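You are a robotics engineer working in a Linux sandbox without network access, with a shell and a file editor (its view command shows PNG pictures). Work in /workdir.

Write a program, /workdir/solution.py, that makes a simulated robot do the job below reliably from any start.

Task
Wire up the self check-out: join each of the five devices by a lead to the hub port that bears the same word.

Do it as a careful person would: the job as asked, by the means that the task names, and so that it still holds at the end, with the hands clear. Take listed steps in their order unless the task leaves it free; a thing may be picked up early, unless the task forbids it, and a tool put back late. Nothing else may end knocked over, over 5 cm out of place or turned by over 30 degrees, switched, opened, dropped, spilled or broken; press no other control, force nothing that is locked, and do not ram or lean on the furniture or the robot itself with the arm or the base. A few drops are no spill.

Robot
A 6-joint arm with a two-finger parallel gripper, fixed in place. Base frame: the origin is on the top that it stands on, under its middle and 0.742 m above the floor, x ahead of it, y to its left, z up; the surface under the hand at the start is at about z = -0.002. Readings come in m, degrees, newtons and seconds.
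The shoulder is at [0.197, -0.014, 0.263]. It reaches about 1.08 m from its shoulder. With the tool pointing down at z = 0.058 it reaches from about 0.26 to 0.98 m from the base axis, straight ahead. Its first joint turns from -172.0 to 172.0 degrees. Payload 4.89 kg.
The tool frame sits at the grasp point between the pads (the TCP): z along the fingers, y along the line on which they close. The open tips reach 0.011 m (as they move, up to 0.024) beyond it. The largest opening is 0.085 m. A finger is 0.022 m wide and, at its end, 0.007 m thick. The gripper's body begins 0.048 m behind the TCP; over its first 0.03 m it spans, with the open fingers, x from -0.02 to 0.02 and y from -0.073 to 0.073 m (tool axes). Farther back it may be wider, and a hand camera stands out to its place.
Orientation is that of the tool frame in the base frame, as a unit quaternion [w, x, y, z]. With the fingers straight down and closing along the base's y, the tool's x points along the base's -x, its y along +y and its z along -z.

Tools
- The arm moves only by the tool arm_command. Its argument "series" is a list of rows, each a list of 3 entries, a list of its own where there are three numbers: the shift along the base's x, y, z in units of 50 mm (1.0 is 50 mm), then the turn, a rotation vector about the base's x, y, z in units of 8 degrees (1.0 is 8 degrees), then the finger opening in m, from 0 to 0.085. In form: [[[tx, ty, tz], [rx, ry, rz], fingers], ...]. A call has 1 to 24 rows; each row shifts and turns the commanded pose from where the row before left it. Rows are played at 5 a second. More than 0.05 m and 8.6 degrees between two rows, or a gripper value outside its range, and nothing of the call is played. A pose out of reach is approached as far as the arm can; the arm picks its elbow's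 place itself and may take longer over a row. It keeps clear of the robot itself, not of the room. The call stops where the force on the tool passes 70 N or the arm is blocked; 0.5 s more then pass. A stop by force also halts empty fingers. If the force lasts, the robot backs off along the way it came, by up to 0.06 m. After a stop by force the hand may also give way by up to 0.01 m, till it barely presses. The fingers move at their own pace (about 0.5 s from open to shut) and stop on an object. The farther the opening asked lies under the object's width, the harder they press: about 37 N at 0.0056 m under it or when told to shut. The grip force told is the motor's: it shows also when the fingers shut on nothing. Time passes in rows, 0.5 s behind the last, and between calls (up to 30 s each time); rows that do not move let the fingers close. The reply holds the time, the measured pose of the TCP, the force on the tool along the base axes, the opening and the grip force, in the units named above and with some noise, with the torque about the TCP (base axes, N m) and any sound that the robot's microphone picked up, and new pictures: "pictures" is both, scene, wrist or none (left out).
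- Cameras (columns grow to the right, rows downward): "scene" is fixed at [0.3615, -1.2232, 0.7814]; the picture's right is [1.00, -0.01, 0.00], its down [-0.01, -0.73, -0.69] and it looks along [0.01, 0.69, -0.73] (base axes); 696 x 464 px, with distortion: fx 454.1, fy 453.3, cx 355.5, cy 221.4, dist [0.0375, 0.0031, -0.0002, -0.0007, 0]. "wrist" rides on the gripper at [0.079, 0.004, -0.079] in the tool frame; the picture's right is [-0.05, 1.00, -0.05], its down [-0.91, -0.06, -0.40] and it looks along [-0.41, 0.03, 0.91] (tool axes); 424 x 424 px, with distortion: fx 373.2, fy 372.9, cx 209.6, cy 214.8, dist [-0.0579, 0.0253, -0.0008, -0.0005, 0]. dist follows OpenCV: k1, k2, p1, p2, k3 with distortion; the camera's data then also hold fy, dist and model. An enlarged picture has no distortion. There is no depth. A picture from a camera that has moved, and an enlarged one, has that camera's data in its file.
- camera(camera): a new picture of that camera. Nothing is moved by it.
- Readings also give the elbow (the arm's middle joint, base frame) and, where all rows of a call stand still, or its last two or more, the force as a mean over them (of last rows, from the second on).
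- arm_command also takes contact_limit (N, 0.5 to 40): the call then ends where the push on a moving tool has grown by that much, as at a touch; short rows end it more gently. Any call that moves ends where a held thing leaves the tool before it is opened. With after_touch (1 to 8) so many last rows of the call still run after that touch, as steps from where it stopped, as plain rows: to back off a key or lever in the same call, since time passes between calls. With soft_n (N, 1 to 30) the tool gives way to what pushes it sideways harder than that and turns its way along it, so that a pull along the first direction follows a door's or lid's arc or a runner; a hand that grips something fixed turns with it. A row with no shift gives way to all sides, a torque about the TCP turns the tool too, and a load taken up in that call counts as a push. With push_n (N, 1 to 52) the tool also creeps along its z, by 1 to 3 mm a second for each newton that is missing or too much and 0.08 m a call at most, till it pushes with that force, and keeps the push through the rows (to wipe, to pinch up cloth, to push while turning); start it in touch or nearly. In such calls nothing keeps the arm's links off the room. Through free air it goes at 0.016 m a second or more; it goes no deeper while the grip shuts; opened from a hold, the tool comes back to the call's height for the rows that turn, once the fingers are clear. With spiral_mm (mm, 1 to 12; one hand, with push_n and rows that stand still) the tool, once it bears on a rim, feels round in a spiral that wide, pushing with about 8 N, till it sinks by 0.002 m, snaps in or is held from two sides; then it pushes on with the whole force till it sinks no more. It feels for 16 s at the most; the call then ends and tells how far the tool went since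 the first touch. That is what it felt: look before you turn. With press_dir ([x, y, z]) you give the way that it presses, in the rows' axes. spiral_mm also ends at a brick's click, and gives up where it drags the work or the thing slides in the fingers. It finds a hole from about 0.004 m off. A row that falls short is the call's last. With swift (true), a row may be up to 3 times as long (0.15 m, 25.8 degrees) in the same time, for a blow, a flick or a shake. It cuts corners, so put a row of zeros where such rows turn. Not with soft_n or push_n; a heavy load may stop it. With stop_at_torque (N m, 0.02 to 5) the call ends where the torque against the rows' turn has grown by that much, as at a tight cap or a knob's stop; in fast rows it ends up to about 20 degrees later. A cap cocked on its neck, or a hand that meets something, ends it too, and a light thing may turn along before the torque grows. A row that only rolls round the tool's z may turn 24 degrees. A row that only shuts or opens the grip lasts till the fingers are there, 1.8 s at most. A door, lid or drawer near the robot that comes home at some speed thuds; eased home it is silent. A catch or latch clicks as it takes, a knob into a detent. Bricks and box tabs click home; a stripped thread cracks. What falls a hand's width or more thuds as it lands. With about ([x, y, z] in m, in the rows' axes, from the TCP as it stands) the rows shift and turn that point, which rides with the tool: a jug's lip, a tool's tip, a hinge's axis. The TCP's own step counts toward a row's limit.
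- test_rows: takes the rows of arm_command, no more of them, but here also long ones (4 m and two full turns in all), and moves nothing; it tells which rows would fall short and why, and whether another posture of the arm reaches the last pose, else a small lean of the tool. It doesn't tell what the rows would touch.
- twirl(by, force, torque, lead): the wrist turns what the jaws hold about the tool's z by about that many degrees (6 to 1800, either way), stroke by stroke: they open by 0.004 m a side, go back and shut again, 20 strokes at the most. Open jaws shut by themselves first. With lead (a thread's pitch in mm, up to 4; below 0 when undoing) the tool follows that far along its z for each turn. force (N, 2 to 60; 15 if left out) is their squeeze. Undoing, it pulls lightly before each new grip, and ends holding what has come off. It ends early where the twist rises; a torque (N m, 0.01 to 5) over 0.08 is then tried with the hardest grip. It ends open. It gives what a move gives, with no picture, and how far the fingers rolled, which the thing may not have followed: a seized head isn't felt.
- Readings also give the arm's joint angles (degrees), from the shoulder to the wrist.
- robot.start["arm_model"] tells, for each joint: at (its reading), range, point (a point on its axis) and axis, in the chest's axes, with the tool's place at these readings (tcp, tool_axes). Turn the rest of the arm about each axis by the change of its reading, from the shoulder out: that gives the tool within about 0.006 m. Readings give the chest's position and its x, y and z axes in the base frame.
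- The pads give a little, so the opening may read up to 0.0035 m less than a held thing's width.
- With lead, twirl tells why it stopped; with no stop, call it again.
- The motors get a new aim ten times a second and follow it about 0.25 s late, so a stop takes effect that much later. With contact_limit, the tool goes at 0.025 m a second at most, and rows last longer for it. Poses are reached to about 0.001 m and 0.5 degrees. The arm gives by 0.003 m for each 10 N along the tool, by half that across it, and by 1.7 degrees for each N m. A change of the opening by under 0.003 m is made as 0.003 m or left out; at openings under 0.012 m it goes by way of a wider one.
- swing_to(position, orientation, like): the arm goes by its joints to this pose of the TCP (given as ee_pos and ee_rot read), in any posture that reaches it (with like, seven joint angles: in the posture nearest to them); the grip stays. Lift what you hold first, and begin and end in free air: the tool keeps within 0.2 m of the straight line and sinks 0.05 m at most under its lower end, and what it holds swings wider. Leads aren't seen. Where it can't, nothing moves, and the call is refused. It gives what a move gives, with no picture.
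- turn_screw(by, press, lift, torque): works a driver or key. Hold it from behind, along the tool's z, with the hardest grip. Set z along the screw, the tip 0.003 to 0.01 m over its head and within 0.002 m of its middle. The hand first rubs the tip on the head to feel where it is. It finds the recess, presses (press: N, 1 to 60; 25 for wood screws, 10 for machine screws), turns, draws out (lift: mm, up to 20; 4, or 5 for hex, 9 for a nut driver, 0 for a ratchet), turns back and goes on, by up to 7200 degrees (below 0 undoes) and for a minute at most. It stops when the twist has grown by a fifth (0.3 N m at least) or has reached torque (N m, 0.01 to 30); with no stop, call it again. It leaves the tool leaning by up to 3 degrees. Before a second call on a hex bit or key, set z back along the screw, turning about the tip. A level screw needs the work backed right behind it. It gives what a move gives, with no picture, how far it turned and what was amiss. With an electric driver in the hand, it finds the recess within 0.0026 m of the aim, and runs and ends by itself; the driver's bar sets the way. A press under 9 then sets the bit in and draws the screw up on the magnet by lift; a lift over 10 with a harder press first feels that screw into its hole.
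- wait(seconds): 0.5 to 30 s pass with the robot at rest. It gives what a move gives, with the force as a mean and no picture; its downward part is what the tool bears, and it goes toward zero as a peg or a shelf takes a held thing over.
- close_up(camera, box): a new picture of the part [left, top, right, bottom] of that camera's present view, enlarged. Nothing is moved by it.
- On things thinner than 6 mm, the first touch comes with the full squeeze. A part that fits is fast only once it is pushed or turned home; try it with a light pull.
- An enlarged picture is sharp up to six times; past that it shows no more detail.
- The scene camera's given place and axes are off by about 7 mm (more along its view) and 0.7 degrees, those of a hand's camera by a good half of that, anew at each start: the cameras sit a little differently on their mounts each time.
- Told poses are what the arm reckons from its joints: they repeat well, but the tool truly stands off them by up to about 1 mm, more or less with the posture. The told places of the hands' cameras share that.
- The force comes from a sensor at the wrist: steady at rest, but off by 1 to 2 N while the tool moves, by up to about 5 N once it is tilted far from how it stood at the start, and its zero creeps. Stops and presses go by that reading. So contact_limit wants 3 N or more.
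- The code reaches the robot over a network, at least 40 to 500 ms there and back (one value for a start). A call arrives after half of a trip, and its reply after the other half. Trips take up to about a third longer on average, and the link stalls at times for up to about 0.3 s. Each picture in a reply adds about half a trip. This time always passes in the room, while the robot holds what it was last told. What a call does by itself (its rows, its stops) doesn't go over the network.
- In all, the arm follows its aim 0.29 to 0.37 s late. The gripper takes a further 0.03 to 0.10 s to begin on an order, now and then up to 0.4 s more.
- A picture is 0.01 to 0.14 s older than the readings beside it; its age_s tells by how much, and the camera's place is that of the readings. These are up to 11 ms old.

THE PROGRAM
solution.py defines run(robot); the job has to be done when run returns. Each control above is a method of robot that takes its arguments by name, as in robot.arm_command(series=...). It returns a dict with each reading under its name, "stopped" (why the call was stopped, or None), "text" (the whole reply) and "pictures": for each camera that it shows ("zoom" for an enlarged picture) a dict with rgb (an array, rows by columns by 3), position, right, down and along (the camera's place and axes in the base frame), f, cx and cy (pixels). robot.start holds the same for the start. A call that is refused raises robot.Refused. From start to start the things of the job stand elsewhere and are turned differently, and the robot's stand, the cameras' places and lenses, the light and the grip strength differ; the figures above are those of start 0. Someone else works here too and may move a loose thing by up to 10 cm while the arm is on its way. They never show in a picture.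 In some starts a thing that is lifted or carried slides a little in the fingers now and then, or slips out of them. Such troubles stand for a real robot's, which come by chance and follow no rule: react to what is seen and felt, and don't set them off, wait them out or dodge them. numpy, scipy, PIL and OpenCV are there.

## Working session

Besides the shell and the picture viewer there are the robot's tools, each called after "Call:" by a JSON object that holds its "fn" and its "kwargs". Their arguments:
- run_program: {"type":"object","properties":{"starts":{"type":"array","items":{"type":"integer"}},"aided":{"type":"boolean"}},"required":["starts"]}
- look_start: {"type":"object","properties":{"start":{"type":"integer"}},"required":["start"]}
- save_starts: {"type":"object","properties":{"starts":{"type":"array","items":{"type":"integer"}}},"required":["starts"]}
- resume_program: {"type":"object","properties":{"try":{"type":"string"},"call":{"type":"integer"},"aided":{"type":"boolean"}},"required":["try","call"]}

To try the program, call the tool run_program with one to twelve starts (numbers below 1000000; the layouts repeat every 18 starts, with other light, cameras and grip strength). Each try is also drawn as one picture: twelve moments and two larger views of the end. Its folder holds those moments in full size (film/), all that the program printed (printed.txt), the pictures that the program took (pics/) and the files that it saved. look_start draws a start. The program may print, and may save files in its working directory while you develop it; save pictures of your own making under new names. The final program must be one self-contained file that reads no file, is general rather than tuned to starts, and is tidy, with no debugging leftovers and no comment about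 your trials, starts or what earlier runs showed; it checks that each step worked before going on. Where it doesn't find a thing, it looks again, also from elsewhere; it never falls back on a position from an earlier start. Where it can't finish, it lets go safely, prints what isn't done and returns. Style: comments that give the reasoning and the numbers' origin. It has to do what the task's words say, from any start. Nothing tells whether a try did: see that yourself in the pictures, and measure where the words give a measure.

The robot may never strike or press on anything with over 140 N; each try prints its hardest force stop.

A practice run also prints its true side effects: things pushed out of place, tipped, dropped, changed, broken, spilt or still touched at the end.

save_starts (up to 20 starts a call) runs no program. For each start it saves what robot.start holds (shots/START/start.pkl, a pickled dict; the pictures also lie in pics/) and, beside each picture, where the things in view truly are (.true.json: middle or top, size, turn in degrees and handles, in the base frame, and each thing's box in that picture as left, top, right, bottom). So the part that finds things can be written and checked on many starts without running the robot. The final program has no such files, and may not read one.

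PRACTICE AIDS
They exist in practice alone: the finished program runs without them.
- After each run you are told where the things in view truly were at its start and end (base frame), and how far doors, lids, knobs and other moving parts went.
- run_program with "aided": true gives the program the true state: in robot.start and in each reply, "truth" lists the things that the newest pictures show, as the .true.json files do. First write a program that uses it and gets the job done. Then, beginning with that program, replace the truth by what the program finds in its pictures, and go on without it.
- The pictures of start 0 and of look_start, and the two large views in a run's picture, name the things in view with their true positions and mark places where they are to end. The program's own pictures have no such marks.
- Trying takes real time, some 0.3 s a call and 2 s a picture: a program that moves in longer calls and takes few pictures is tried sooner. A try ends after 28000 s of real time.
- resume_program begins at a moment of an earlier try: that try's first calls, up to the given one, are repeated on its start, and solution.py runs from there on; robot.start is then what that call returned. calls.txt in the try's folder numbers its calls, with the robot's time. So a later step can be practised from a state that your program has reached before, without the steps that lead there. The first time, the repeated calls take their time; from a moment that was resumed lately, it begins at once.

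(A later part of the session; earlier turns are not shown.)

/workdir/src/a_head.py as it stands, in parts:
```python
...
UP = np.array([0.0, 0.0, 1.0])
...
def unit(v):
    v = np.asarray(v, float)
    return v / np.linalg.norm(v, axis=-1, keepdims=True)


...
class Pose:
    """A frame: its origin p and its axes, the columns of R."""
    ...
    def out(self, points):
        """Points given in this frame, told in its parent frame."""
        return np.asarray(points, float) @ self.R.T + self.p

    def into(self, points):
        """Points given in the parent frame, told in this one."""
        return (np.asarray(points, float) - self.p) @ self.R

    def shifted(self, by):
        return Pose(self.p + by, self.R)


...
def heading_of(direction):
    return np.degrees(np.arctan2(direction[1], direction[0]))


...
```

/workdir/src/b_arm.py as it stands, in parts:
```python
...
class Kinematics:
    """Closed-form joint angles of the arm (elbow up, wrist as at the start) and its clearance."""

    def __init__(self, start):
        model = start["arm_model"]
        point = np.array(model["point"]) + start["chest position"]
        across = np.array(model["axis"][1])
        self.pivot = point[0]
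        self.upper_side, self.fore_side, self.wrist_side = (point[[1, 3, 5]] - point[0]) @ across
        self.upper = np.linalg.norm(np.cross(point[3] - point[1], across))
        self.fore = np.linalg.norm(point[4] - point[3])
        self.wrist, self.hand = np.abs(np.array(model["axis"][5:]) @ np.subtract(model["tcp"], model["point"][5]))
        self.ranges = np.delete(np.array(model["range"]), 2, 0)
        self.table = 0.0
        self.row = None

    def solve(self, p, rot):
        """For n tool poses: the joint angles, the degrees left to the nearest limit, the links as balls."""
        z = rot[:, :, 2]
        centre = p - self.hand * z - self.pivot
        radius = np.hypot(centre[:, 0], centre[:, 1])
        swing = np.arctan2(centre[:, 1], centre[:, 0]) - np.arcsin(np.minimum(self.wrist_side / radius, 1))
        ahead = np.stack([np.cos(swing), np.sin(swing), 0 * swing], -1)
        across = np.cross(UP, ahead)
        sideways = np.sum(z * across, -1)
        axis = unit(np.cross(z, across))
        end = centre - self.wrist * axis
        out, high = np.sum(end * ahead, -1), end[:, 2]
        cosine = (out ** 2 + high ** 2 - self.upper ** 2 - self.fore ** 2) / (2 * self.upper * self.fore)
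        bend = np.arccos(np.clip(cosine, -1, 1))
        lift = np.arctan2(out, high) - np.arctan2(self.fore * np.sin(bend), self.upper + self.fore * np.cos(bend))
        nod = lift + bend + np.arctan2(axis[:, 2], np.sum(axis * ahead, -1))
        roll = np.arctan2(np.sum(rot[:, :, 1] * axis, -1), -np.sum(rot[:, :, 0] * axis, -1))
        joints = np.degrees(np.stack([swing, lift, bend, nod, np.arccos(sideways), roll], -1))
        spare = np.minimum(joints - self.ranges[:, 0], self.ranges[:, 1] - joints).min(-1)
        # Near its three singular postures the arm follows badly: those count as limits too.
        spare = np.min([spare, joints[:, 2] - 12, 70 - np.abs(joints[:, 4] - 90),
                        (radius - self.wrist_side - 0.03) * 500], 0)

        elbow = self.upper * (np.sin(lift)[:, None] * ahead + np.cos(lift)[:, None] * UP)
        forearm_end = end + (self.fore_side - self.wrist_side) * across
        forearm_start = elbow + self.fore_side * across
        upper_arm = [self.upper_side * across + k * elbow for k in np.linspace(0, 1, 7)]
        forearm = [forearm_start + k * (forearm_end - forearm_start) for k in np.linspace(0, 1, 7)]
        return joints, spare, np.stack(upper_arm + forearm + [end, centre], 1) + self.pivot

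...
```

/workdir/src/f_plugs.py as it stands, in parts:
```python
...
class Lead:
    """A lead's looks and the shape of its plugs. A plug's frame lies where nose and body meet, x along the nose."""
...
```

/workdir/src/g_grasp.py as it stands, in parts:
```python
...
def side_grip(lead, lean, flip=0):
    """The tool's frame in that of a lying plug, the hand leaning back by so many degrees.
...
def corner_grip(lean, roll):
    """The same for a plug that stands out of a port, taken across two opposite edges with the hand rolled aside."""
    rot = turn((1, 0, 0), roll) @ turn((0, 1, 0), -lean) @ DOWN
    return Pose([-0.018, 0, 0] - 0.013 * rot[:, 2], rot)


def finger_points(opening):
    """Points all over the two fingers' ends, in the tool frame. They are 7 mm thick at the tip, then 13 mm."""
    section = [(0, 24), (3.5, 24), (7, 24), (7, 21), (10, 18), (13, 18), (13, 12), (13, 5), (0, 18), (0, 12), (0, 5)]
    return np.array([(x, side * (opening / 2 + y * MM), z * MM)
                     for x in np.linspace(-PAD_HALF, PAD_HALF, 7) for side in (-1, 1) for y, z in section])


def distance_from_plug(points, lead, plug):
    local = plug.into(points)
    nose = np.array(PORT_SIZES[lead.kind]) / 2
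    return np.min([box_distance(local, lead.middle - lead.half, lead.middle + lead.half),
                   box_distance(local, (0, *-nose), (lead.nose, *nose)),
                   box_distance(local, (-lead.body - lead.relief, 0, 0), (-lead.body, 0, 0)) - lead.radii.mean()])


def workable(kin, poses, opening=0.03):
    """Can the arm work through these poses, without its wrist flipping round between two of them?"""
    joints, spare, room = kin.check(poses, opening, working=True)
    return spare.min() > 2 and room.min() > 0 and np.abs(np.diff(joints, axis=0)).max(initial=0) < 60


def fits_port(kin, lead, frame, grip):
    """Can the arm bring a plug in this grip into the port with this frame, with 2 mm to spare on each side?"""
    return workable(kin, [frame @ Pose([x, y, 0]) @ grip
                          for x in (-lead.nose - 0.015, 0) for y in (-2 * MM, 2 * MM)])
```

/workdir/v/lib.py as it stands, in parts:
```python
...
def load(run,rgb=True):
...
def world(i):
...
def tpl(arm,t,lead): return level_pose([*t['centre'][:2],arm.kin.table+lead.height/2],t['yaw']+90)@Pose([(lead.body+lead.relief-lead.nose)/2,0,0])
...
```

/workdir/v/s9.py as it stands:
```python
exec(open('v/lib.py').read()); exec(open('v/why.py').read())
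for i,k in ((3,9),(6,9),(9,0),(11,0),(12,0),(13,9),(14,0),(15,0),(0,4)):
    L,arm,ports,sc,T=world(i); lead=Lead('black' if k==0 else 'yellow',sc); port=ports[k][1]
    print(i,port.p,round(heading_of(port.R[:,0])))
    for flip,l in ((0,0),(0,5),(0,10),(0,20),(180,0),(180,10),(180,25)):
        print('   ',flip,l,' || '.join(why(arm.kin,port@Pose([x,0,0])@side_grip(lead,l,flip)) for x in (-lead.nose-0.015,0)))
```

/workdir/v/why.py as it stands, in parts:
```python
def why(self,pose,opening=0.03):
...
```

```bash
cd /workdir; export OMP_NUM_THREADS=1; python3 v/s8.py; python3 v/s9.py; ls runs | tail; cat dev/state.py
```

```text
0 black 0 pick 0..10 port 10..15 | flipped pick - port - clear 24.7 
0 yellow 9 pick - port - | flipped pick - port - clear 109.2 NO0
1 black 0 pick 0..10 port 10..10 | flipped pick - port - clear 24.7 
1 yellow 4 pick -30..10 port 10..55 | flipped pick -30..10 port 25..55 clear 101.3 
1 yellow 9 pick - port 30..55 | flipped pick - port 30..55 clear 104.3 NO0
2 blue 8 pick -30..20 port 10..35 | flipped pick -30..20 port 25..35 clear 38.1 
2 black 0 pick -5..45 port 40..55 | flipped pick -5..55 port 40..55 clear 71.9 
2 yellow 9 pick -30..-5 port 10..20 | flipped pick -20..10 port - clear 46.3 NO0
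3 yellow 9 pick -30..-5 port - | flipped pick -10..-5 port - clear 84.8 NO0
4 blue 8 pick - port 10..35 | flipped pick - port 25..35 clear -0.6 NO0
4 black 0 pick 15..45 port - | flipped pick 15..55 port - clear 114.6 NO0
4 yellow 9 pick - port 10..35 | flipped pick - port - clear 168.8 NO0
5 blue 8 pick -30..0 port 10..35 | flipped pick -5..10 port 25..35 clear 47.5 NO0
5 black 0 pick - port 15..55 | flipped pick - port 25..55 clear 10.2 NO0
5 yellow 4 pick -25..45 port 10..55 | flipped pick 0..55 port 25..55 clear -3.2 
5 yellow 9 pick -30..-10 port 10..20 | flipped pick -30..-10 port - clear 62.0 NO0
6 red 7 pick -5..25 port 10..40 | flipped pick 5..25 port 25..40 clear 0.5 
6 yellow 9 pick -15..20 port - | flipped pick - port - clear 42.2 NO0
7 blue 5 pick -15..45 port 10..55 | flipped pick 5..55 port 25..55 clear -3.0 
7 black 0 pick - port 40..55 | flipped pick - port 40..55 clear 60.5 NO0
7 yellow 9 pick -30..5 port 10..25 | flipped pick -20..5 port - clear 59.2 NO0
8 blue 5 pick -30..45 port 10..55 | flipped pick -5..55 port 25..55 clear -0.0 
8 black 0 pick -30..0 port 10..25 | flipped pick -5..0 port 25..25 clear 118.5 NO0
8 yellow 4 pick -30..45 port 10..55 | flipped pick 0..55 port 25..55 clear -2.1 
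8 yellow 9 pick - port - | flipped pick - port - clear 15.3 NO0
9 grey 1 pick 0..35 port 10..15 | flipped pick 15..35 port - clear 21.7 
9 grey 2 pick 45..45 port 10..40 | flipped pick 45..55 port 25..40 clear -4.2 NO0
9 black 0 pick - port - | flipped pick - port - clear 17.8 NO0
10 black 3 pick - port 10..55 | flipped pick - port 25..55 clear -9.8 NO0
10 yellow 9 pick 10..15 port 10..30 | flipped pick 10..15 port 25..30 clear 98.4 
11 grey 1 pick -30..15 port 10..40 | flipped pick -30..15 port 25..40 clear 34.0 
11 black 0 pick -30..-5 port - | flipped pick -30..-5 port - clear 29.2 NO0
11 black 3 pick -25..45 port 10..55 | flipped pick 5..55 port 25..55 clear -1.2 
11 yellow 9 pick -10..45 port 35..55 | flipped pick -10..55 port 35..55 clear 149.9 
12 grey 1 pick -30..10 port 10..35 | flipped pick -5..10 port 25..35 clear 86.8 
12 blue 8 pick -5..45 port 10..55 | flipped pick 5..55 port 25..55 clear -1.0 
12 black 0 pick - port - | flipped pick - port - clear 92.2 NO0
12 yellow 9 pick 0..45 port 30..55 | flipped pick 0..55 port 30..55 clear 122.0 
13 red 6 pick - port 10..55 | flipped pick - port 25..55 clear 8.5 NO0
13 yellow 9 pick - port - | flipped pick - port - clear 50.2 NO0
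14 black 0 pick -30..-30 port - | flipped pick -30..-30 port - clear 72.6 NO0
14 yellow 9 pick 5..45 port - | flipped pick 10..55 port - clear 37.8 NO0
15 grey 2 pick -30..20 port 10..55 | flipped pick -30..20 port 25..55 clear 94.3 
15 black 0 pick -30..-25 port - | flipped pick - port - clear 131.5 NO0
15 black 3 pick 0..45 port 10..55 | flipped pick 10..55 port 25..55 clear -3.7 
15 yellow 4 pick -10..45 port 10..55 | flipped pick 5..55 port 25..55 clear 0.3 
15 yellow 9 pick 5..45 port - | flipped pick 5..55 port - clear 73.2 NO0
16 yellow 9 pick 0..15 port 10..25 | flipped pick 5..15 port 25..25 clear 41.8 
17 blue 8 pick -10..20 port 10..35 | flipped pick - port 25..35 clear 16.0 
17 black 0 pick 10..45 port 40..50 | flipped pick 10..55 port 40..50 clear 96.6 
17 yellow 9 pick -30..-10 port 10..20 | flipped pick -5..5 port - clear 29.9 NO0
3 [ 0.042 -0.448  0.032] -103
    0 0 post/fore2 -14 || dev/fing2 -8 post/fore1 -12
    0 5 post/fore2 -15 || dev/fing2 -3 post/fore1 -13
    0 10 post/fore3 -17 || post/fore2 -15
    0 20 post/fore3 -22 || post/fore0 -19
    180 0 aer/cam -26 post/fore2 -14 || spare 2 [-110.   22.  135.  158.   90.  173.] dev/fing2 -8 aer/cam -43 post/fore1 -12
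    180 10 aer/cam -4 post/fore3 -17 || aer/cam -28 post/fore2 -15
    180 25 post/fore4 -24 || post/fore6 -20
6 [ 0.03  -0.436  0.038] -105
    0 0 post/fore3 -21 || dev/fing2 -8 post/fore2 -19
    0 5 post/fore3 -23 || dev/fing2 -3 post/fore2 -21
    0 10 post/fore4 -25 || post/fore3 -23
    0 20 post/fore0 -29 || post/fore3 -27
    180 0 aer/cam -27 post/fore3 -21 || dev/fing2 -8 aer/cam -45 post/fore2 -19
    180 10 aer/cam -5 post/fore4 -25 || aer/cam -30 post/fore3 -23
    180 25 post/fore2 -33 || post/fore4 -30
9 [ 0.301 -0.122  0.033] 1
    0 0 spare -3 [-66.   7. 167. 174.  90. -67.] foot/fore6 -56 || spare 1 [-60.   9. 163. 172.  90. -61.] dev/fing2 -9 foot/fore6 -32
    0 5 spare -6 [-73.   7. 170. 179.  85. -74.] foot/fore6 -79 || spare -3 [-66.   9. 167. 178.  85. -67.] dev/fing2 -4 foot/fore6 -56
    0 10 spare -10 [-81.  10. 174. 185.  80. -82.] plate/cam -2 foot/fore6 -101 || spare -6 [-73.  11. 170. 184.  80. -73.] foot/fore6 -79
    0 20 spare -16 [-102.   -1.  180.  174.   71. -104.] plate/cam -21 foot/fore6 -126 upper/flange -32 || spare -16 [-90.  50. 180. 230.  70. -91.] plate/cam -17 foot/fore6 -122 upper/flange -25
    180 0 spare -3 [-66.   7. 167. 174.  90. 113.] aer/cam -31 foot/fore6 -56 || spare 1 [-60.   9. 163. 172.  90. 119.] dev/fing2 -9 aer/cam -43 foot/fore6 -32
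    180 10 spare -10 [-81.  10. 174. 185.  80.  98.] aer/cam -9 foot/fore6 -101 || spare -6 [-73.  11. 170. 184.  80. 107.] aer/cam -28 foot/fore6 -79
    180 25 spare -13 [-115.  -67.  177.   99.   68.   62.] foot/fore6 -115 upper/flange -55 || spare -16 [-100.    7.  180.  181.   66.   78.] foot/fore6 -133 upper/flange -26
11 [ 0.391 -0.119  0.037] 1
    0 0  || dev/fing2 -9
    0 5  || dev/fing2 -3
    0 10 foot/fore6 -14 || 
    0 20 spare -4 [-66.  20. 168. 196.  72. -66.] foot/fore6 -60 || spare 0 [-60.  21. 164. 194.  73. -60.] foot/fore6 -35
    180 0 aer/cam -31 || dev/fing2 -9 aer/cam -42
    180 10 aer/cam -8 foot/fore6 -14 || aer/cam -27
    180 25 spare -7 [-72.  29. 171. 207.  66. 108.] foot/fore6 -82 || spare -3 [-65.  27. 167. 205.  67. 115.] foot/fore6 -57
12 [ 0.367 -0.113  0.036] 3
    0 0  || dev/fing2 -9
    0 5 foot/fore6 -16 || dev/fing2 -3
    0 10 spare -0 [-60.  12. 164. 181.  81. -63.] foot/fore6 -40 || foot/fore6 -16
    0 20 spare -8 [-73.  21. 172. 198.  71. -75.] foot/fore6 -86 || spare -4 [-66.  21. 168. 196.  71. -67.] foot/fore6 -62
    180 0 aer/cam -30 || dev/fing2 -9 aer/cam -42
    180 10 spare -0 [-60.  12. 164. 181.  81. 117.] aer/cam -8 foot/fore6 -40 || aer/cam -27 foot/fore6 -16
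    180 25 spare -11 [-80.  35. 175. 214.  65.  97.] foot/fore6 -108 || spare -7 [-72.  30. 171. 208.  66. 107.] foot/fore6 -84
13 [ 0.075 -0.445  0.033] -99
    0 0 post/fore2 -1 || dev/fing2 -8
    0 5 post/fore2 -3 || dev/fing2 -3 post/fore1 -1
    0 10 post/fore3 -4 || post/fore1 -2
    0 20 post/fore6 -9 || post/fore0 -6
    180 0 aer/cam -26 post/fore2 -1 || dev/fing2 -8 aer/cam -42
    180 10 aer/cam -4 post/fore3 -4 || aer/cam -27 post/fore1 -2
    180 25 post/fore4 -12 || post/fore6 -8
14 [ 0.336 -0.156  0.038] 4
    0 0  || dev/fing2 -9
    0 5 foot/fore6 -20 || dev/fing2 -4
    0 10 spare -0 [-73.   9. 164. 176.  80. -76.] foot/fore6 -40 || foot/fore6 -20
    0 20 spare -6 [-86.  12. 170. 182.  70. -89.] plate/cam -5 foot/fore6 -76 || spare -3 [-78.  14. 167. 185.  70. -81.] foot/fore6 -59
    180 0 aer/cam -31 || dev/fing2 -9 aer/cam -43
    180 10 spare -0 [-73.   9. 164. 176.  80. 104.] aer/cam -9 foot/fore6 -40 || aer/cam -28 foot/fore6 -20
    180 25 spare -9 [-93.  15. 173. 184.  65.  83.] foot/fore6 -92 || spare -6 [-85.  18. 170. 189.  65.  92.] foot/fore6 -77
15 [ 0.353 -0.11   0.035] 9
    0 0 foot/fore6 -6 || dev/fing2 -8
    0 5 spare 1 [-58.  10. 163. 175.  85. -68.] foot/fore6 -28 || dev/fing2 -3 foot/fore6 -6
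    0 10 spare -2 [-64.  11. 166. 180.  80. -74.] foot/fore6 -49 || spare 1 [-58.  12. 163. 179.  81. -67.] foot/fore6 -28
    0 20 spare -8 [-78.  17. 172. 190.  70. -87.] foot/fore6 -89 || spare -5 [-70.  19. 169. 191.  70. -79.] foot/fore6 -70
    180 0 aer/cam -30 foot/fore6 -6 || dev/fing2 -8 aer/cam -42
    180 10 spare -2 [-64.  11. 166. 180.  80. 106.] aer/cam -8 foot/fore6 -49 || spare 1 [-58.  12. 163. 179.  81. 113.] aer/cam -27 foot/fore6 -28
    180 25 spare -11 [-86.  25. 175. 198.  65.  84.] foot/fore6 -107 || spare -8 [-77.  25. 172. 199.  65.  94.] foot/fore6 -89
0 [ 0.509 -0.433  0.038] 12
    0 0  || dev/fing2 -8
    0 5  || dev/fing2 -3
    0 10  || 
    0 20  || 
    180 0 aer/cam -26 || dev/fing2 -8 aer/cam -43
    180 10 aer/cam -4 || aer/cam -28
    180 25  || 
010_start11
010_start12
010_start13
010_start14
010_start15
010_start16
010_start17
010_start6
011_start8
012_start8
import sys,pickle
L=pickle.load(open(f'/workdir/runs/{sys.argv[1]}/log.pkl','rb'))
print('STATE =',[e for e in L if e['name']=='mark' and e['tag']=='state'][-1]['data']['state'])
```

View /workdir/start0/pics/000_scene.png

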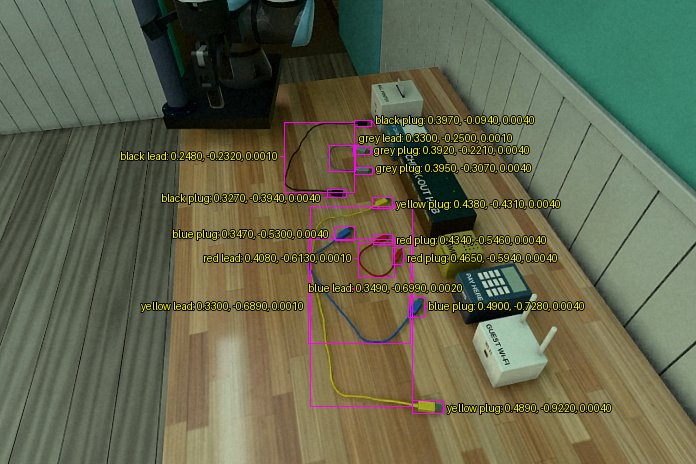

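```bash
cd /workdir; cat dev/model.py; cat runs/012_start8/calls.txt | tail -5; python3 - <<'E'
import pickle
s=pickle.load(open('shots/9/start.pkl','rb')); print(s['text'])
E
```

```text
MODEL = {'at': [-95.91, 2.31, 0.0, 99.39, 101.64, 89.99, -95.9], 'range': [[-170.0, 170.0], [-95.0, 112.0], [0.0, 0.0], [2.0, 164.0], [-66.0, 273.0], [-170.0, 170.0], [-175.0, 175.0]], 'point': [[0.06, 0.0, 0.0], [0.1973, -0.0142, 0.0], [0.1973, -0.0142, 0.0], [0.0652, -0.0178, 0.4247], [0.0256, -0.3996, 0.3452], [0.152, -0.4127, 0.3452], [0.1417, -0.512, 0.2451]], 'axis': [[0.0, 0.0, 1.0], [0.9947, -0.1031, 0.0], [0.0, 0.0, 0.0], [0.9947, -0.1031, 0.0], [-0.9947, 0.1031, 0.0], [0.1031, 0.9947, 0.001], [0.0003, 0.001, -1.0]], 'slides': [False, False, False, False, False, False, False], 'tcp': [0.1417, -0.5119, 0.1031], 'tool_axes': [[-1.0, 0.0002, -0.0003], [0.0002, 1.0, 0.001], [0.0003, 0.001, -1.0]]}
191 249.2 s arm_command
192 250.2 s arm_command
193 250.7 s close_up
194 252.7 s arm_command
195 253.9 s arm_command
clock: 0.0
ee_pos: [0.5158, -0.3628, 0.3424]
ee_rot: [0.0, 0.0, 1.0, 0.0]
ft_force: [0.0, 0.0, 0.0]
torque: [0.0, 0.0, 0.0]
grip_width: 0.0851
grip_force: 0.0
joint angles: [-51.8, 11.8, 0.0, 92.2, 104.0, 90.0, -51.8]
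elbow: [0.119, -0.0641, 0.6789]
chest position: [-0.0, -0.0001, 0.263]
chest axes: [[1.0, 0.0, 0.0], [0.0, 1.0, 0.0], [0.0, 0.0, 1.0]]
```

```bash
cd /workdir; export OMP_NUM_THREADS=1; python3 - <<'E'
import re
s=open('src/b_arm.py').read()
s=s.replace('''    """Closed-form joint angles of the arm (elbow up, wrist as at the start) and its clearance."""
''','''    """Closed-form joint angles of the arm, elbow up, and its clearance.

    The wrist has two postures: it sets the hand off from the forearm's end outward (1) or inward (-1).
    """
''')
s=s.replace('''        self.table = 0.0
        self.row = None
''','''        self.posture = 1
        self.table = 0.0
        self.row = None
''')
s=s.replace('''        axis = unit(np.cross(z, across))
        end''','''        outward = unit(np.cross(z, across))
        axis = self.posture * outward
        end''')
s=s.replace('''        nod = lift + bend + np.arctan2(axis[:, 2], np.sum(axis * ahead, -1))
''','''        nod = lift + bend + np.arctan2(outward[:, 2], np.sum(outward * ahead, -1)) - np.pi * (self.posture < 0)
''')
s=s.replace('''nod, np.arccos(sideways), roll]''','''nod, self.posture * np.arccos(sideways), roll]''')
s=s.replace('''70 - np.abs(joints[:, 4] - 90),''','''70 - np.abs(np.abs(joints[:, 4]) - 90),''')
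open('src/b_arm.py','w').write(s)
E
cat > v/s8.py <<'E'
exec(open('v/lib.py').read())
PORT={'grey':(1,2),'black':(0,3),'yellow':(4,9),'blue':(5,8),'red':(6,7)}
def rng(l): return '%d..%d'%(min(l),max(l)) if l else '-'
for i in range(18):
    L,arm,ports,sc,T=world(i); row=arm.kin.row; kin=arm.kin
    PL=[(Lead(t['name'].split()[0],sc),t) for t in T]; PL=[(l,tpl(arm,t,l)) for l,t in PL]
    for n in LEADS:
        mine=sorted([x for x in PL if x[0].name==n],key=lambda x:-row.into(x[1].p)[1])
        for (lead,P),k in zip(mine,PORT[n]):
            port=ports[k][1]; res={}
            for post in (1,-1):
                kin.posture=post; flip=0
                ls=range(-30,60,5)
                a=[l for l in ls if workable(kin,[P@side_grip(lead,l,flip),(P@side_grip(lead,l,flip)).shifted(HOVER*UP)])]
                b=[l for l in ls if fits_port(kin,lead,port,side_grip(lead,l,flip))]
                res[post]=(a,b)
            pts=(P@side_grip(lead,25)).out(finger_points(lead.width+0.004))
            cl=min([distance_from_plug(pts,l,Q) for l,Q in PL if Q is not P]+[-row.into(pts)[:,0].max()])
            if not (25 in res[1][0] and 25 in res[1][1]) or cl<0.002:
                print(i,n,k,'pick',rng(res[1][0]),'port',rng(res[1][1]),'| inward pick',rng(res[-1][0]),'port',rng(res[-1][1]),'clear %.1f'%(cl*1000),(port.into(P.p)[:2]*1000).round(),round(heading_of(port.R.T@P.R[:,0])),'' if any(set(r[0])&set(r[1]) for r in res.values()) else 'NO')
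E
python3 v/s8.py
```

```text
0 black 0 pick 0..10 port 10..15 | inward pick 0..45 port 10..50 clear 24.7 [-24.  -3.] -10 
0 yellow 9 pick - port - | inward pick - port - clear 109.2 [-110.  -58.] -20 NO
1 black 0 pick 0..10 port 10..10 | inward pick 0..45 port 10..45 clear 24.7 [-24. -32.] -11 
1 yellow 4 pick -30..10 port 10..55 | inward pick -30..15 port 10..55 clear 101.3 [-210.   48.] -5 
1 yellow 9 pick - port 30..55 | inward pick - port - clear 104.3 [-106.  -22.] 21 NO
2 blue 8 pick -30..20 port 10..35 | inward pick -10..45 port 10..55 clear 38.1 [-151.   37.] 8 
2 black 0 pick -5..45 port 40..55 | inward pick - port - clear 71.9 [-134.  -24.] 18 
2 yellow 9 pick -30..-5 port 10..20 | inward pick -10..-5 port - clear 46.3 [-117.   88.] 35 NO
3 yellow 9 pick -30..-5 port - | inward pick -10..-5 port - clear 84.8 [-114.   32.] 21 NO
4 blue 8 pick - port 10..35 | inward pick - port 10..55 clear -0.6 [-17.  20.] 64 NO
4 black 0 pick 15..45 port - | inward pick - port - clear 114.6 [-163.    9.] 4 NO
4 yellow 9 pick - port 10..35 | inward pick - port - clear 168.8 [-197.   10.] -38 NO
5 blue 8 pick -30..0 port 10..35 | inward pick -10..0 port 20..45 clear 47.5 [-113.  -50.] 11 NO
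5 black 0 pick - port 15..55 | inward pick - port - clear 10.2 [-17.   7.] -31 NO
5 yellow 4 pick -25..45 port 10..55 | inward pick -5..45 port 10..55 clear -3.2 [-89. -34.] -6 
5 yellow 9 pick -30..-10 port 10..20 | inward pick -15..-10 port 10..20 clear 62.0 [-144.  -18.] 30 NO
6 red 7 pick -5..25 port 10..40 | inward pick -5..45 port 10..55 clear 0.5 [-58. -55.] 8 
6 yellow 9 pick -15..20 port - | inward pick - port - clear 42.2 [-74.  65.] 1 NO
7 blue 5 pick -15..45 port 10..55 | inward pick 0..45 port 10..55 clear -3.0 [-70.  20.] 32 
7 black 0 pick - port 40..55 | inward pick - port - clear 60.5 [-58.  45.] -7 NO
7 yellow 9 pick -30..5 port 10..25 | inward pick -15..10 port - clear 59.2 [-128.  -16.] -28 NO
8 blue 5 pick -30..45 port 10..55 | inward pick 0..45 port 10..55 clear -0.0 [-110.   -2.] 5 
8 black 0 pick -30..0 port 10..25 | inward pick -15..30 port 10..55 clear 118.5 [-115.   16.] 0 
8 yellow 4 pick -30..45 port 10..55 | inward pick 10..45 port 10..55 clear -2.1 [-94. -81.] -8 
8 yellow 9 pick - port - | inward pick - port - clear 15.3 [-14. -24.] -13 NO
9 grey 1 pick 0..35 port 10..15 | inward pick 0..45 port 10..45 clear 21.7 [-22.  13.] 17 
9 grey 2 pick 45..45 port 10..40 | inward pick 45..45 port 10..55 clear -4.2 [-3. 42.] 34 
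9 black 0 pick - port - | inward pick - port - clear 17.8 [-26.  29.] -35 NO
10 black 3 pick - port 10..55 | inward pick - port 10..55 clear -9.8 [-9. 42.] 66 NO
10 yellow 9 pick 10..15 port 10..30 | inward pick 10..40 port 10..30 clear 98.4 [-110.  -50.] -47 
11 grey 1 pick -30..15 port 10..40 | inward pick -30..45 port 10..55 clear 34.0 [-152.    3.] 25 
11 black 0 pick -30..-5 port - | inward pick -30..5 port 10..35 clear 29.2 [-135.  -92.] -53 NO
11 black 3 pick -25..45 port 10..55 | inward pick -20..45 port 10..55 clear -1.2 [-85.  25.] 0 
11 yellow 9 pick -10..45 port 35..55 | inward pick - port - clear 149.9 [-160.   10.] -8 
12 grey 1 pick -30..10 port 10..35 | inward pick -20..30 port 10..55 clear 86.8 [-108.    9.] 4 
12 blue 8 pick -5..45 port 10..55 | inward pick - port - clear -1.0 [-53.  64.] 29 
12 black 0 pick - port - | inward pick -25..-15 port 10..25 clear 92.2 [-174.  -19.] 4 NO
12 yellow 9 pick 0..45 port 30..55 | inward pick - port - clear 122.0 [-124.    1.] -23 
13 red 6 pick - port 10..55 | inward pick - port 10..55 clear 8.5 [-28. -36.] -77 NO
13 yellow 9 pick - port - | inward pick - port - clear 50.2 [-49. -17.] -11 NO
14 black 0 pick -30..-30 port - | inward pick -30..-25 port 10..15 clear 72.6 [-153.  -59.] 18 NO
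14 yellow 9 pick 5..45 port - | inward pick - port - clear 37.8 [-36.  45.] -9 NO
15 grey 2 pick -30..20 port 10..55 | inward pick -20..20 port 10..55 clear 94.3 [-231.  -58.] -43 
15 black 0 pick -30..-25 port - | inward pick -20..-20 port 10..25 clear 131.5 [-133.   -8.] -18 NO
15 black 3 pick 0..45 port 10..55 | inward pick 0..45 port 10..55 clear -3.7 [-41. -18.] -14 
15 yellow 4 pick -10..45 port 10..55 | inward pick -10..45 port 10..55 clear 0.3 [-70.  19.] -9 
15 yellow 9 pick 5..45 port - | inward pick - port - clear 73.2 [-92.  20.] -5 NO
16 yellow 9 pick 0..15 port 10..25 | inward pick 0..15 port 10..30 clear 41.8 [-50.  43.] 39 
17 blue 8 pick -10..20 port 10..35 | inward pick - port 10..55 clear 16.0 [-65. -51.] 8 
17 black 0 pick 10..45 port 40..50 | inward pick - port - clear 96.6 [-136.   24.] 21 
17 yellow 9 pick -30..-10 port 10..20 | inward pick -10..-10 port - clear 29.9 [-104.   15.] 18 NO
```

```bash
cd /workdir; export OMP_NUM_THREADS=1; ls shots | tr '\n' ' '; cat > v/s10.py <<'E'
exec(open('v/lib.py').read()); exec(open('v/why.py').read())
def rng(l): return '%d..%d'%(min(l),max(l)) if l else '-'
for i in range(18):
  L,arm,ports,sc,T=world(i); kin=arm.kin
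  for k in (0,9):
    lead=Lead('black' if k==0 else 'yellow',sc); port=ports[k][1]
    sq=[l for l in range(-30,60,5) if fits_port(kin,lead,port,side_grip(lead,l))]
    if len(sq)>3: continue
    print(i,k,len(T),port.p,round(heading_of(port.R[:,0])),rng(sq),' '.join('%d:%s'%(r,rng([l for l in range(-30,60,5) if fits_port(kin,lead,port,corner_grip(l,r))])) for r in (-45,-35,-30,-25,-15,-8,8,15,25,30,35,45)))
E
python3 v/s10.py
```

```text
0 1 10 11 12 13 14 15 16 17 2 3 4 5 6 7 8 9 0 0 10 [ 0.434 -0.086  0.038] 12 10..15 -45:- -35:- -30:- -25:- -15:- -8:10..10 8:10..20 15:10..25 25:10..40 30:10..45 35:10..55 45:25..55
0 9 10 [ 0.597 -0.843  0.038] 12 - -45:25..55 -35:10..55 -30:10..55 -25:10..55 -15:15..55 -8:- 8:- 15:- 25:- 30:- 35:- 45:-
1 0 10 [ 0.395 -0.173  0.032] -9 10..10 -45:- -35:- -30:- -25:- -15:- -8:- 8:10..15 15:10..20 25:10..25 30:10..30 35:10..35 45:20..45
2 9 10 [ 0.125 -0.416  0.038] -96 10..20 -45:15..20 -35:10..25 -30:10..25 -25:10..25 -15:10..20 -8:10..20 8:- 15:- 25:- 30:- 35:- 45:-
3 9 10 [ 0.042 -0.448  0.032] -103 - -45:20..20 -35:10..25 -30:10..25 -25:10..25 -15:10..30 -8:10..20 8:- 15:- 25:- 30:- 35:- 45:-
4 0 10 [ 0.858 -0.597  0.03 ] -100 - -45:- -35:- -30:- -25:- -15:- -8:- 8:35..45 15:10..55 25:10..55 30:15..55 35:15..55 45:30..45
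5 9 10 [ 0.104 -0.453  0.034] -93 10..20 -45:- -35:10..20 -30:10..25 -25:10..25 -15:10..30 -8:10..30 8:- 15:- 25:- 30:- 35:- 45:-
6 9 10 [ 0.03  -0.436  0.038] -105 - -45:- -35:10..25 -30:10..25 -25:10..25 -15:10..30 -8:- 8:- 15:- 25:- 30:- 35:- 45:-
8 9 10 [ 0.513 -0.909  0.033] 4 - -45:25..55 -35:10..55 -30:10..55 -25:10..55 -15:- -8:- 8:- 15:- 25:- 30:- 35:- 45:-
9 0 10 [ 0.301 -0.122  0.033] 1 - -45:- -35:- -30:- -25:- -15:- -8:- 8:- 15:- 25:- 30:- 35:- 45:-
11 0 10 [ 0.391 -0.119  0.037] 1 - -45:- -35:- -30:- -25:- -15:- -8:- 8:10..10 15:10..15 25:10..25 30:10..30 35:10..35 45:20..45
12 0 10 [ 0.367 -0.113  0.036] 3 - -45:- -35:- -30:- -25:- -15:- -8:- 8:- 15:10..10 25:10..20 30:10..25 35:10..35 45:20..40
13 9 10 [ 0.075 -0.445  0.033] -99 - -45:20..20 -35:10..20 -30:10..25 -25:10..25 -15:10..30 -8:10..30 8:- 15:- 25:- 30:- 35:- 45:-
14 0 10 [ 0.336 -0.156  0.038] 4 - -45:- -35:- -30:- -25:- -15:- -8:- 8:- 15:10..15 25:10..15 30:10..15 35:10..15 45:-
14 9 10 [ 0.383 -0.929  0.038] 4 - -45:25..55 -35:10..55 -30:10..55 -25:10..55 -15:10..55 -8:- 8:- 15:- 25:- 30:- 35:- 45:-
15 0 10 [ 0.353 -0.11   0.035] 9 - -45:- -35:- -30:- -25:- -15:- -8:- 8:- 15:10..10 25:10..25 30:10..30 35:10..30 45:20..30
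15 9 10 [ 0.48  -0.875  0.036] 9 - -45:20..55 -35:10..55 -30:10..55 -25:10..55 -15:10..55 -8:15..55 8:- 15:- 25:- 30:- 35:- 45:-
17 0 10 [ 0.928 -0.442  0.031] -92 40..50 -45:- -35:- -30:- -25:- -15:- -8:- 8:10..55 15:10..55 25:10..55 30:15..55 35:20..55 45:35..50
17 9 10 [ 0.154 -0.418  0.031] -92 10..20 -45:- -35:10..25 -30:10..25 -25:10..25 -15:10..30 -8:10..25 8:10..20 15:- 25:- 30:- 35:- 45:-
```

```bash
cd /workdir; export OMP_NUM_THREADS=1; cat > v/s9.py <<'E'
exec(open('v/lib.py').read()); exec(open('v/why.py').read())
for i,k in ((9,0),):
    L,arm,ports,sc,T=world(i); lead=Lead('black' if k==0 else 'yellow',sc); port=ports[k][1]
    print(i,port.p,round(heading_of(port.R[:,0])))
    for post in (1,-1):
      arm.kin.posture=post
      for roll in (0,20,30,40):
        for l in (0,5,10):
          print('   ',post,roll,l,' || '.join(why(arm.kin,port@Pose([x,0,0])@corner_grip(l,roll)) for x in (-lead.nose-0.005,0)))
E
python3 v/s9.py
```

```text
9 [ 0.301 -0.122  0.033] 1
    1 0 0 spare -2 [-64.  11. 166. 177.  90. -65.] foot/fore6 -50 || spare 0 [-61.  12. 164. 176.  90. -62.] dev/fing2 -6 foot/fore6 -36
    1 0 5 spare -6 [-70.  14. 170. 185.  85. -71.] foot/fore6 -73 || spare -3 [-66.  14. 167. 183.  85. -67.] dev/fing2 -2 foot/fore6 -59
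    1 0 10 spare -9 [-78.  20. 173. 195.  80. -78.] plate/cam -8 foot/fore6 -96 || spare -7 [-73.  18. 171. 192.  80. -74.] foot/fore6 -82
    1 20 0  || dev/fing2 -6
    1 20 5 plate/cam -1 || dev/fing2 -2
    1 20 10 plate/cam -13 foot/fore6 -13 || plate/cam -2 foot/fore6 -4
    1 30 0  || dev/fing2 -6
    1 30 5 plate/cam -6 || dev/fing2 -2
    1 30 10 plate/cam -17 || plate/cam -5
    1 40 0 dev/box -3 || dev/fing2 -6
    1 40 5 plate/cam -10 || dev/fing2 -2
    1 40 10 plate/cam -20 || plate/cam -6
    -1 0 0  || dev/fing2 -6
    -1 0 5  || dev/fing2 -2
    -1 0 10 plate/cam -8 || 
    -1 20 0  || dev/fing2 -6
    -1 20 5 plate/cam -1 || dev/fing2 -2
    -1 20 10 plate/cam -13 || plate/cam -2
    -1 30 0 aer/end -1 || dev/fing2 -6 aer/end -13
    -1 30 5 plate/cam -6 || dev/fing2 -2
    -1 30 10 plate/cam -17 || plate/cam -5
    -1 40 0 dev/box -3 aer/end -10 || dev/fing2 -6 aer/end -27
    -1 40 5 plate/cam -10 || dev/fing2 -2 aer/end -0
    -1 40 10 plate/cam -20 || plate/cam -6
```

Call:
{"fn": "save_starts", "kwargs": {"starts": [27,45,63,18,36]}}

```text
shots/27: start.pkl, pics/000_scene.true.json, pics/000_wrist.true.json
shots/45: start.pkl, pics/000_scene.true.json, pics/000_wrist.true.json
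shots/63: start.pkl, pics/000_scene.true.json, pics/000_wrist.true.json
shots/18: start.pkl, pics/000_scene.true.json, pics/000_wrist.true.json
shots/36: start.pkl, pics/000_scene.true.json, pics/000_wrist.true.json
```

```bash
cd /workdir; python3 - <<'E'
import json
for g in ((9,27,45,63),(0,18,36)):
  for i in g:
    T=json.load(open(f'shots/{i}/pics/000_scene.true.json'))
    T=T if isinstance(T,list) else T.get('things',T)
    print(i,[(t['name'][:3],[round(x,3) for x in t['centre'][:2]],round(t['yaw'])) for t in T if 'plug' in t['name']])
E
python3 - <<'E'
import cv2,numpy as np
ims=[cv2.imread(f'/workdir/shots/{i}/pics/000_scene.png') for i in (9,27,45,63)]
cv2.imwrite('/workdir/v/a.png',np.vstack([np.hstack(ims[:2]),np.hstack(ims[2:])]))
E
```

```text
9 [('gre', [0.289, -0.348], -55), ('gre', [0.266, -0.254], -72), ('bla', [0.214, -0.425], -113), ('bla', [0.262, -0.085], -124), ('yel', [0.225, -0.503], -89), ('yel', [0.244, -0.966], -122), ('blu', [0.176, -0.574], -83), ('blu', [0.186, -0.731], -43), ('red', [0.252, -0.598], -88), ('red', [0.255, -0.696], -88)]
27 [('gre', [0.289, -0.348], -55), ('gre', [0.265, -0.254], -72), ('bla', [0.214, -0.425], -113), ('bla', [0.262, -0.085], -124), ('yel', [0.225, -0.503], -89), ('yel', [0.244, -0.966], -122), ('blu', [0.176, -0.575], -83), ('blu', [0.186, -0.731], -43), ('red', [0.252, -0.598], -88), ('red', [0.255, -0.696], -88)]
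45 [('gre', [0.289, -0.348], -55), ('gre', [0.265, -0.254], -72), ('bla', [0.214, -0.425], -113), ('bla', [0.262, -0.085], -124), ('yel', [0.225, -0.503], -89), ('yel', [0.244, -0.966], -122), ('blu', [0.176, -0.575], -83), ('blu', [0.186, -0.731], -43), ('red', [0.252, -0.598], -88), ('red', [0.255, -0.696], -88)]
63 [('gre', [0.289, -0.348], -55), ('gre', [0.266, -0.254], -72), ('bla', [0.214, -0.425], -113), ('bla', [0.262, -0.085], -124), ('yel', [0.225, -0.503], -89), ('yel', [0.244, -0.966], -122), ('blu', [0.176, -0.574], -83), ('blu', [0.186, -0.731], -43), ('red', [0.252, -0.598], -88), ('red', [0.255, -0.696], -88)]
0 [('gre', [0.395, -0.307], -95), ('gre', [0.392, -0.221], -117), ('bla', [0.327, -0.394], -102), ('bla', [0.397, -0.094], -88), ('yel', [0.438, -0.431], -58), ('yel', [0.489, -0.922], -98), ('blu', [0.347, -0.53], -48), ('blu', [0.49, -0.728], -36), ('red', [0.434, -0.546], -58), ('red', [0.465, -0.594], -25)]
18 [('gre', [0.395, -0.307], -95), ('gre', [0.392, -0.221], -117), ('bla', [0.327, -0.394], -102), ('bla', [0.397, -0.094], -88), ('yel', [0.438, -0.431], -58), ('yel', [0.489, -0.922], -98), ('blu', [0.347, -0.53], -48), ('blu', [0.49, -0.728], -36), ('red', [0.434, -0.546], -58), ('red', [0.465, -0.594], -25)]
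36 [('gre', [0.395, -0.307], -95), ('gre', [0.392, -0.221], -117), ('bla', [0.327, -0.394], -102), ('bla', [0.397, -0.094], -88), ('yel', [0.438, -0.431], -58), ('yel', [0.489, -0.922], -98), ('blu', [0.347, -0.53], -48), ('blu', [0.49, -0.728], -36), ('red', [0.434, -0.546], -58), ('red', [0.465, -0.594], -25)]
```

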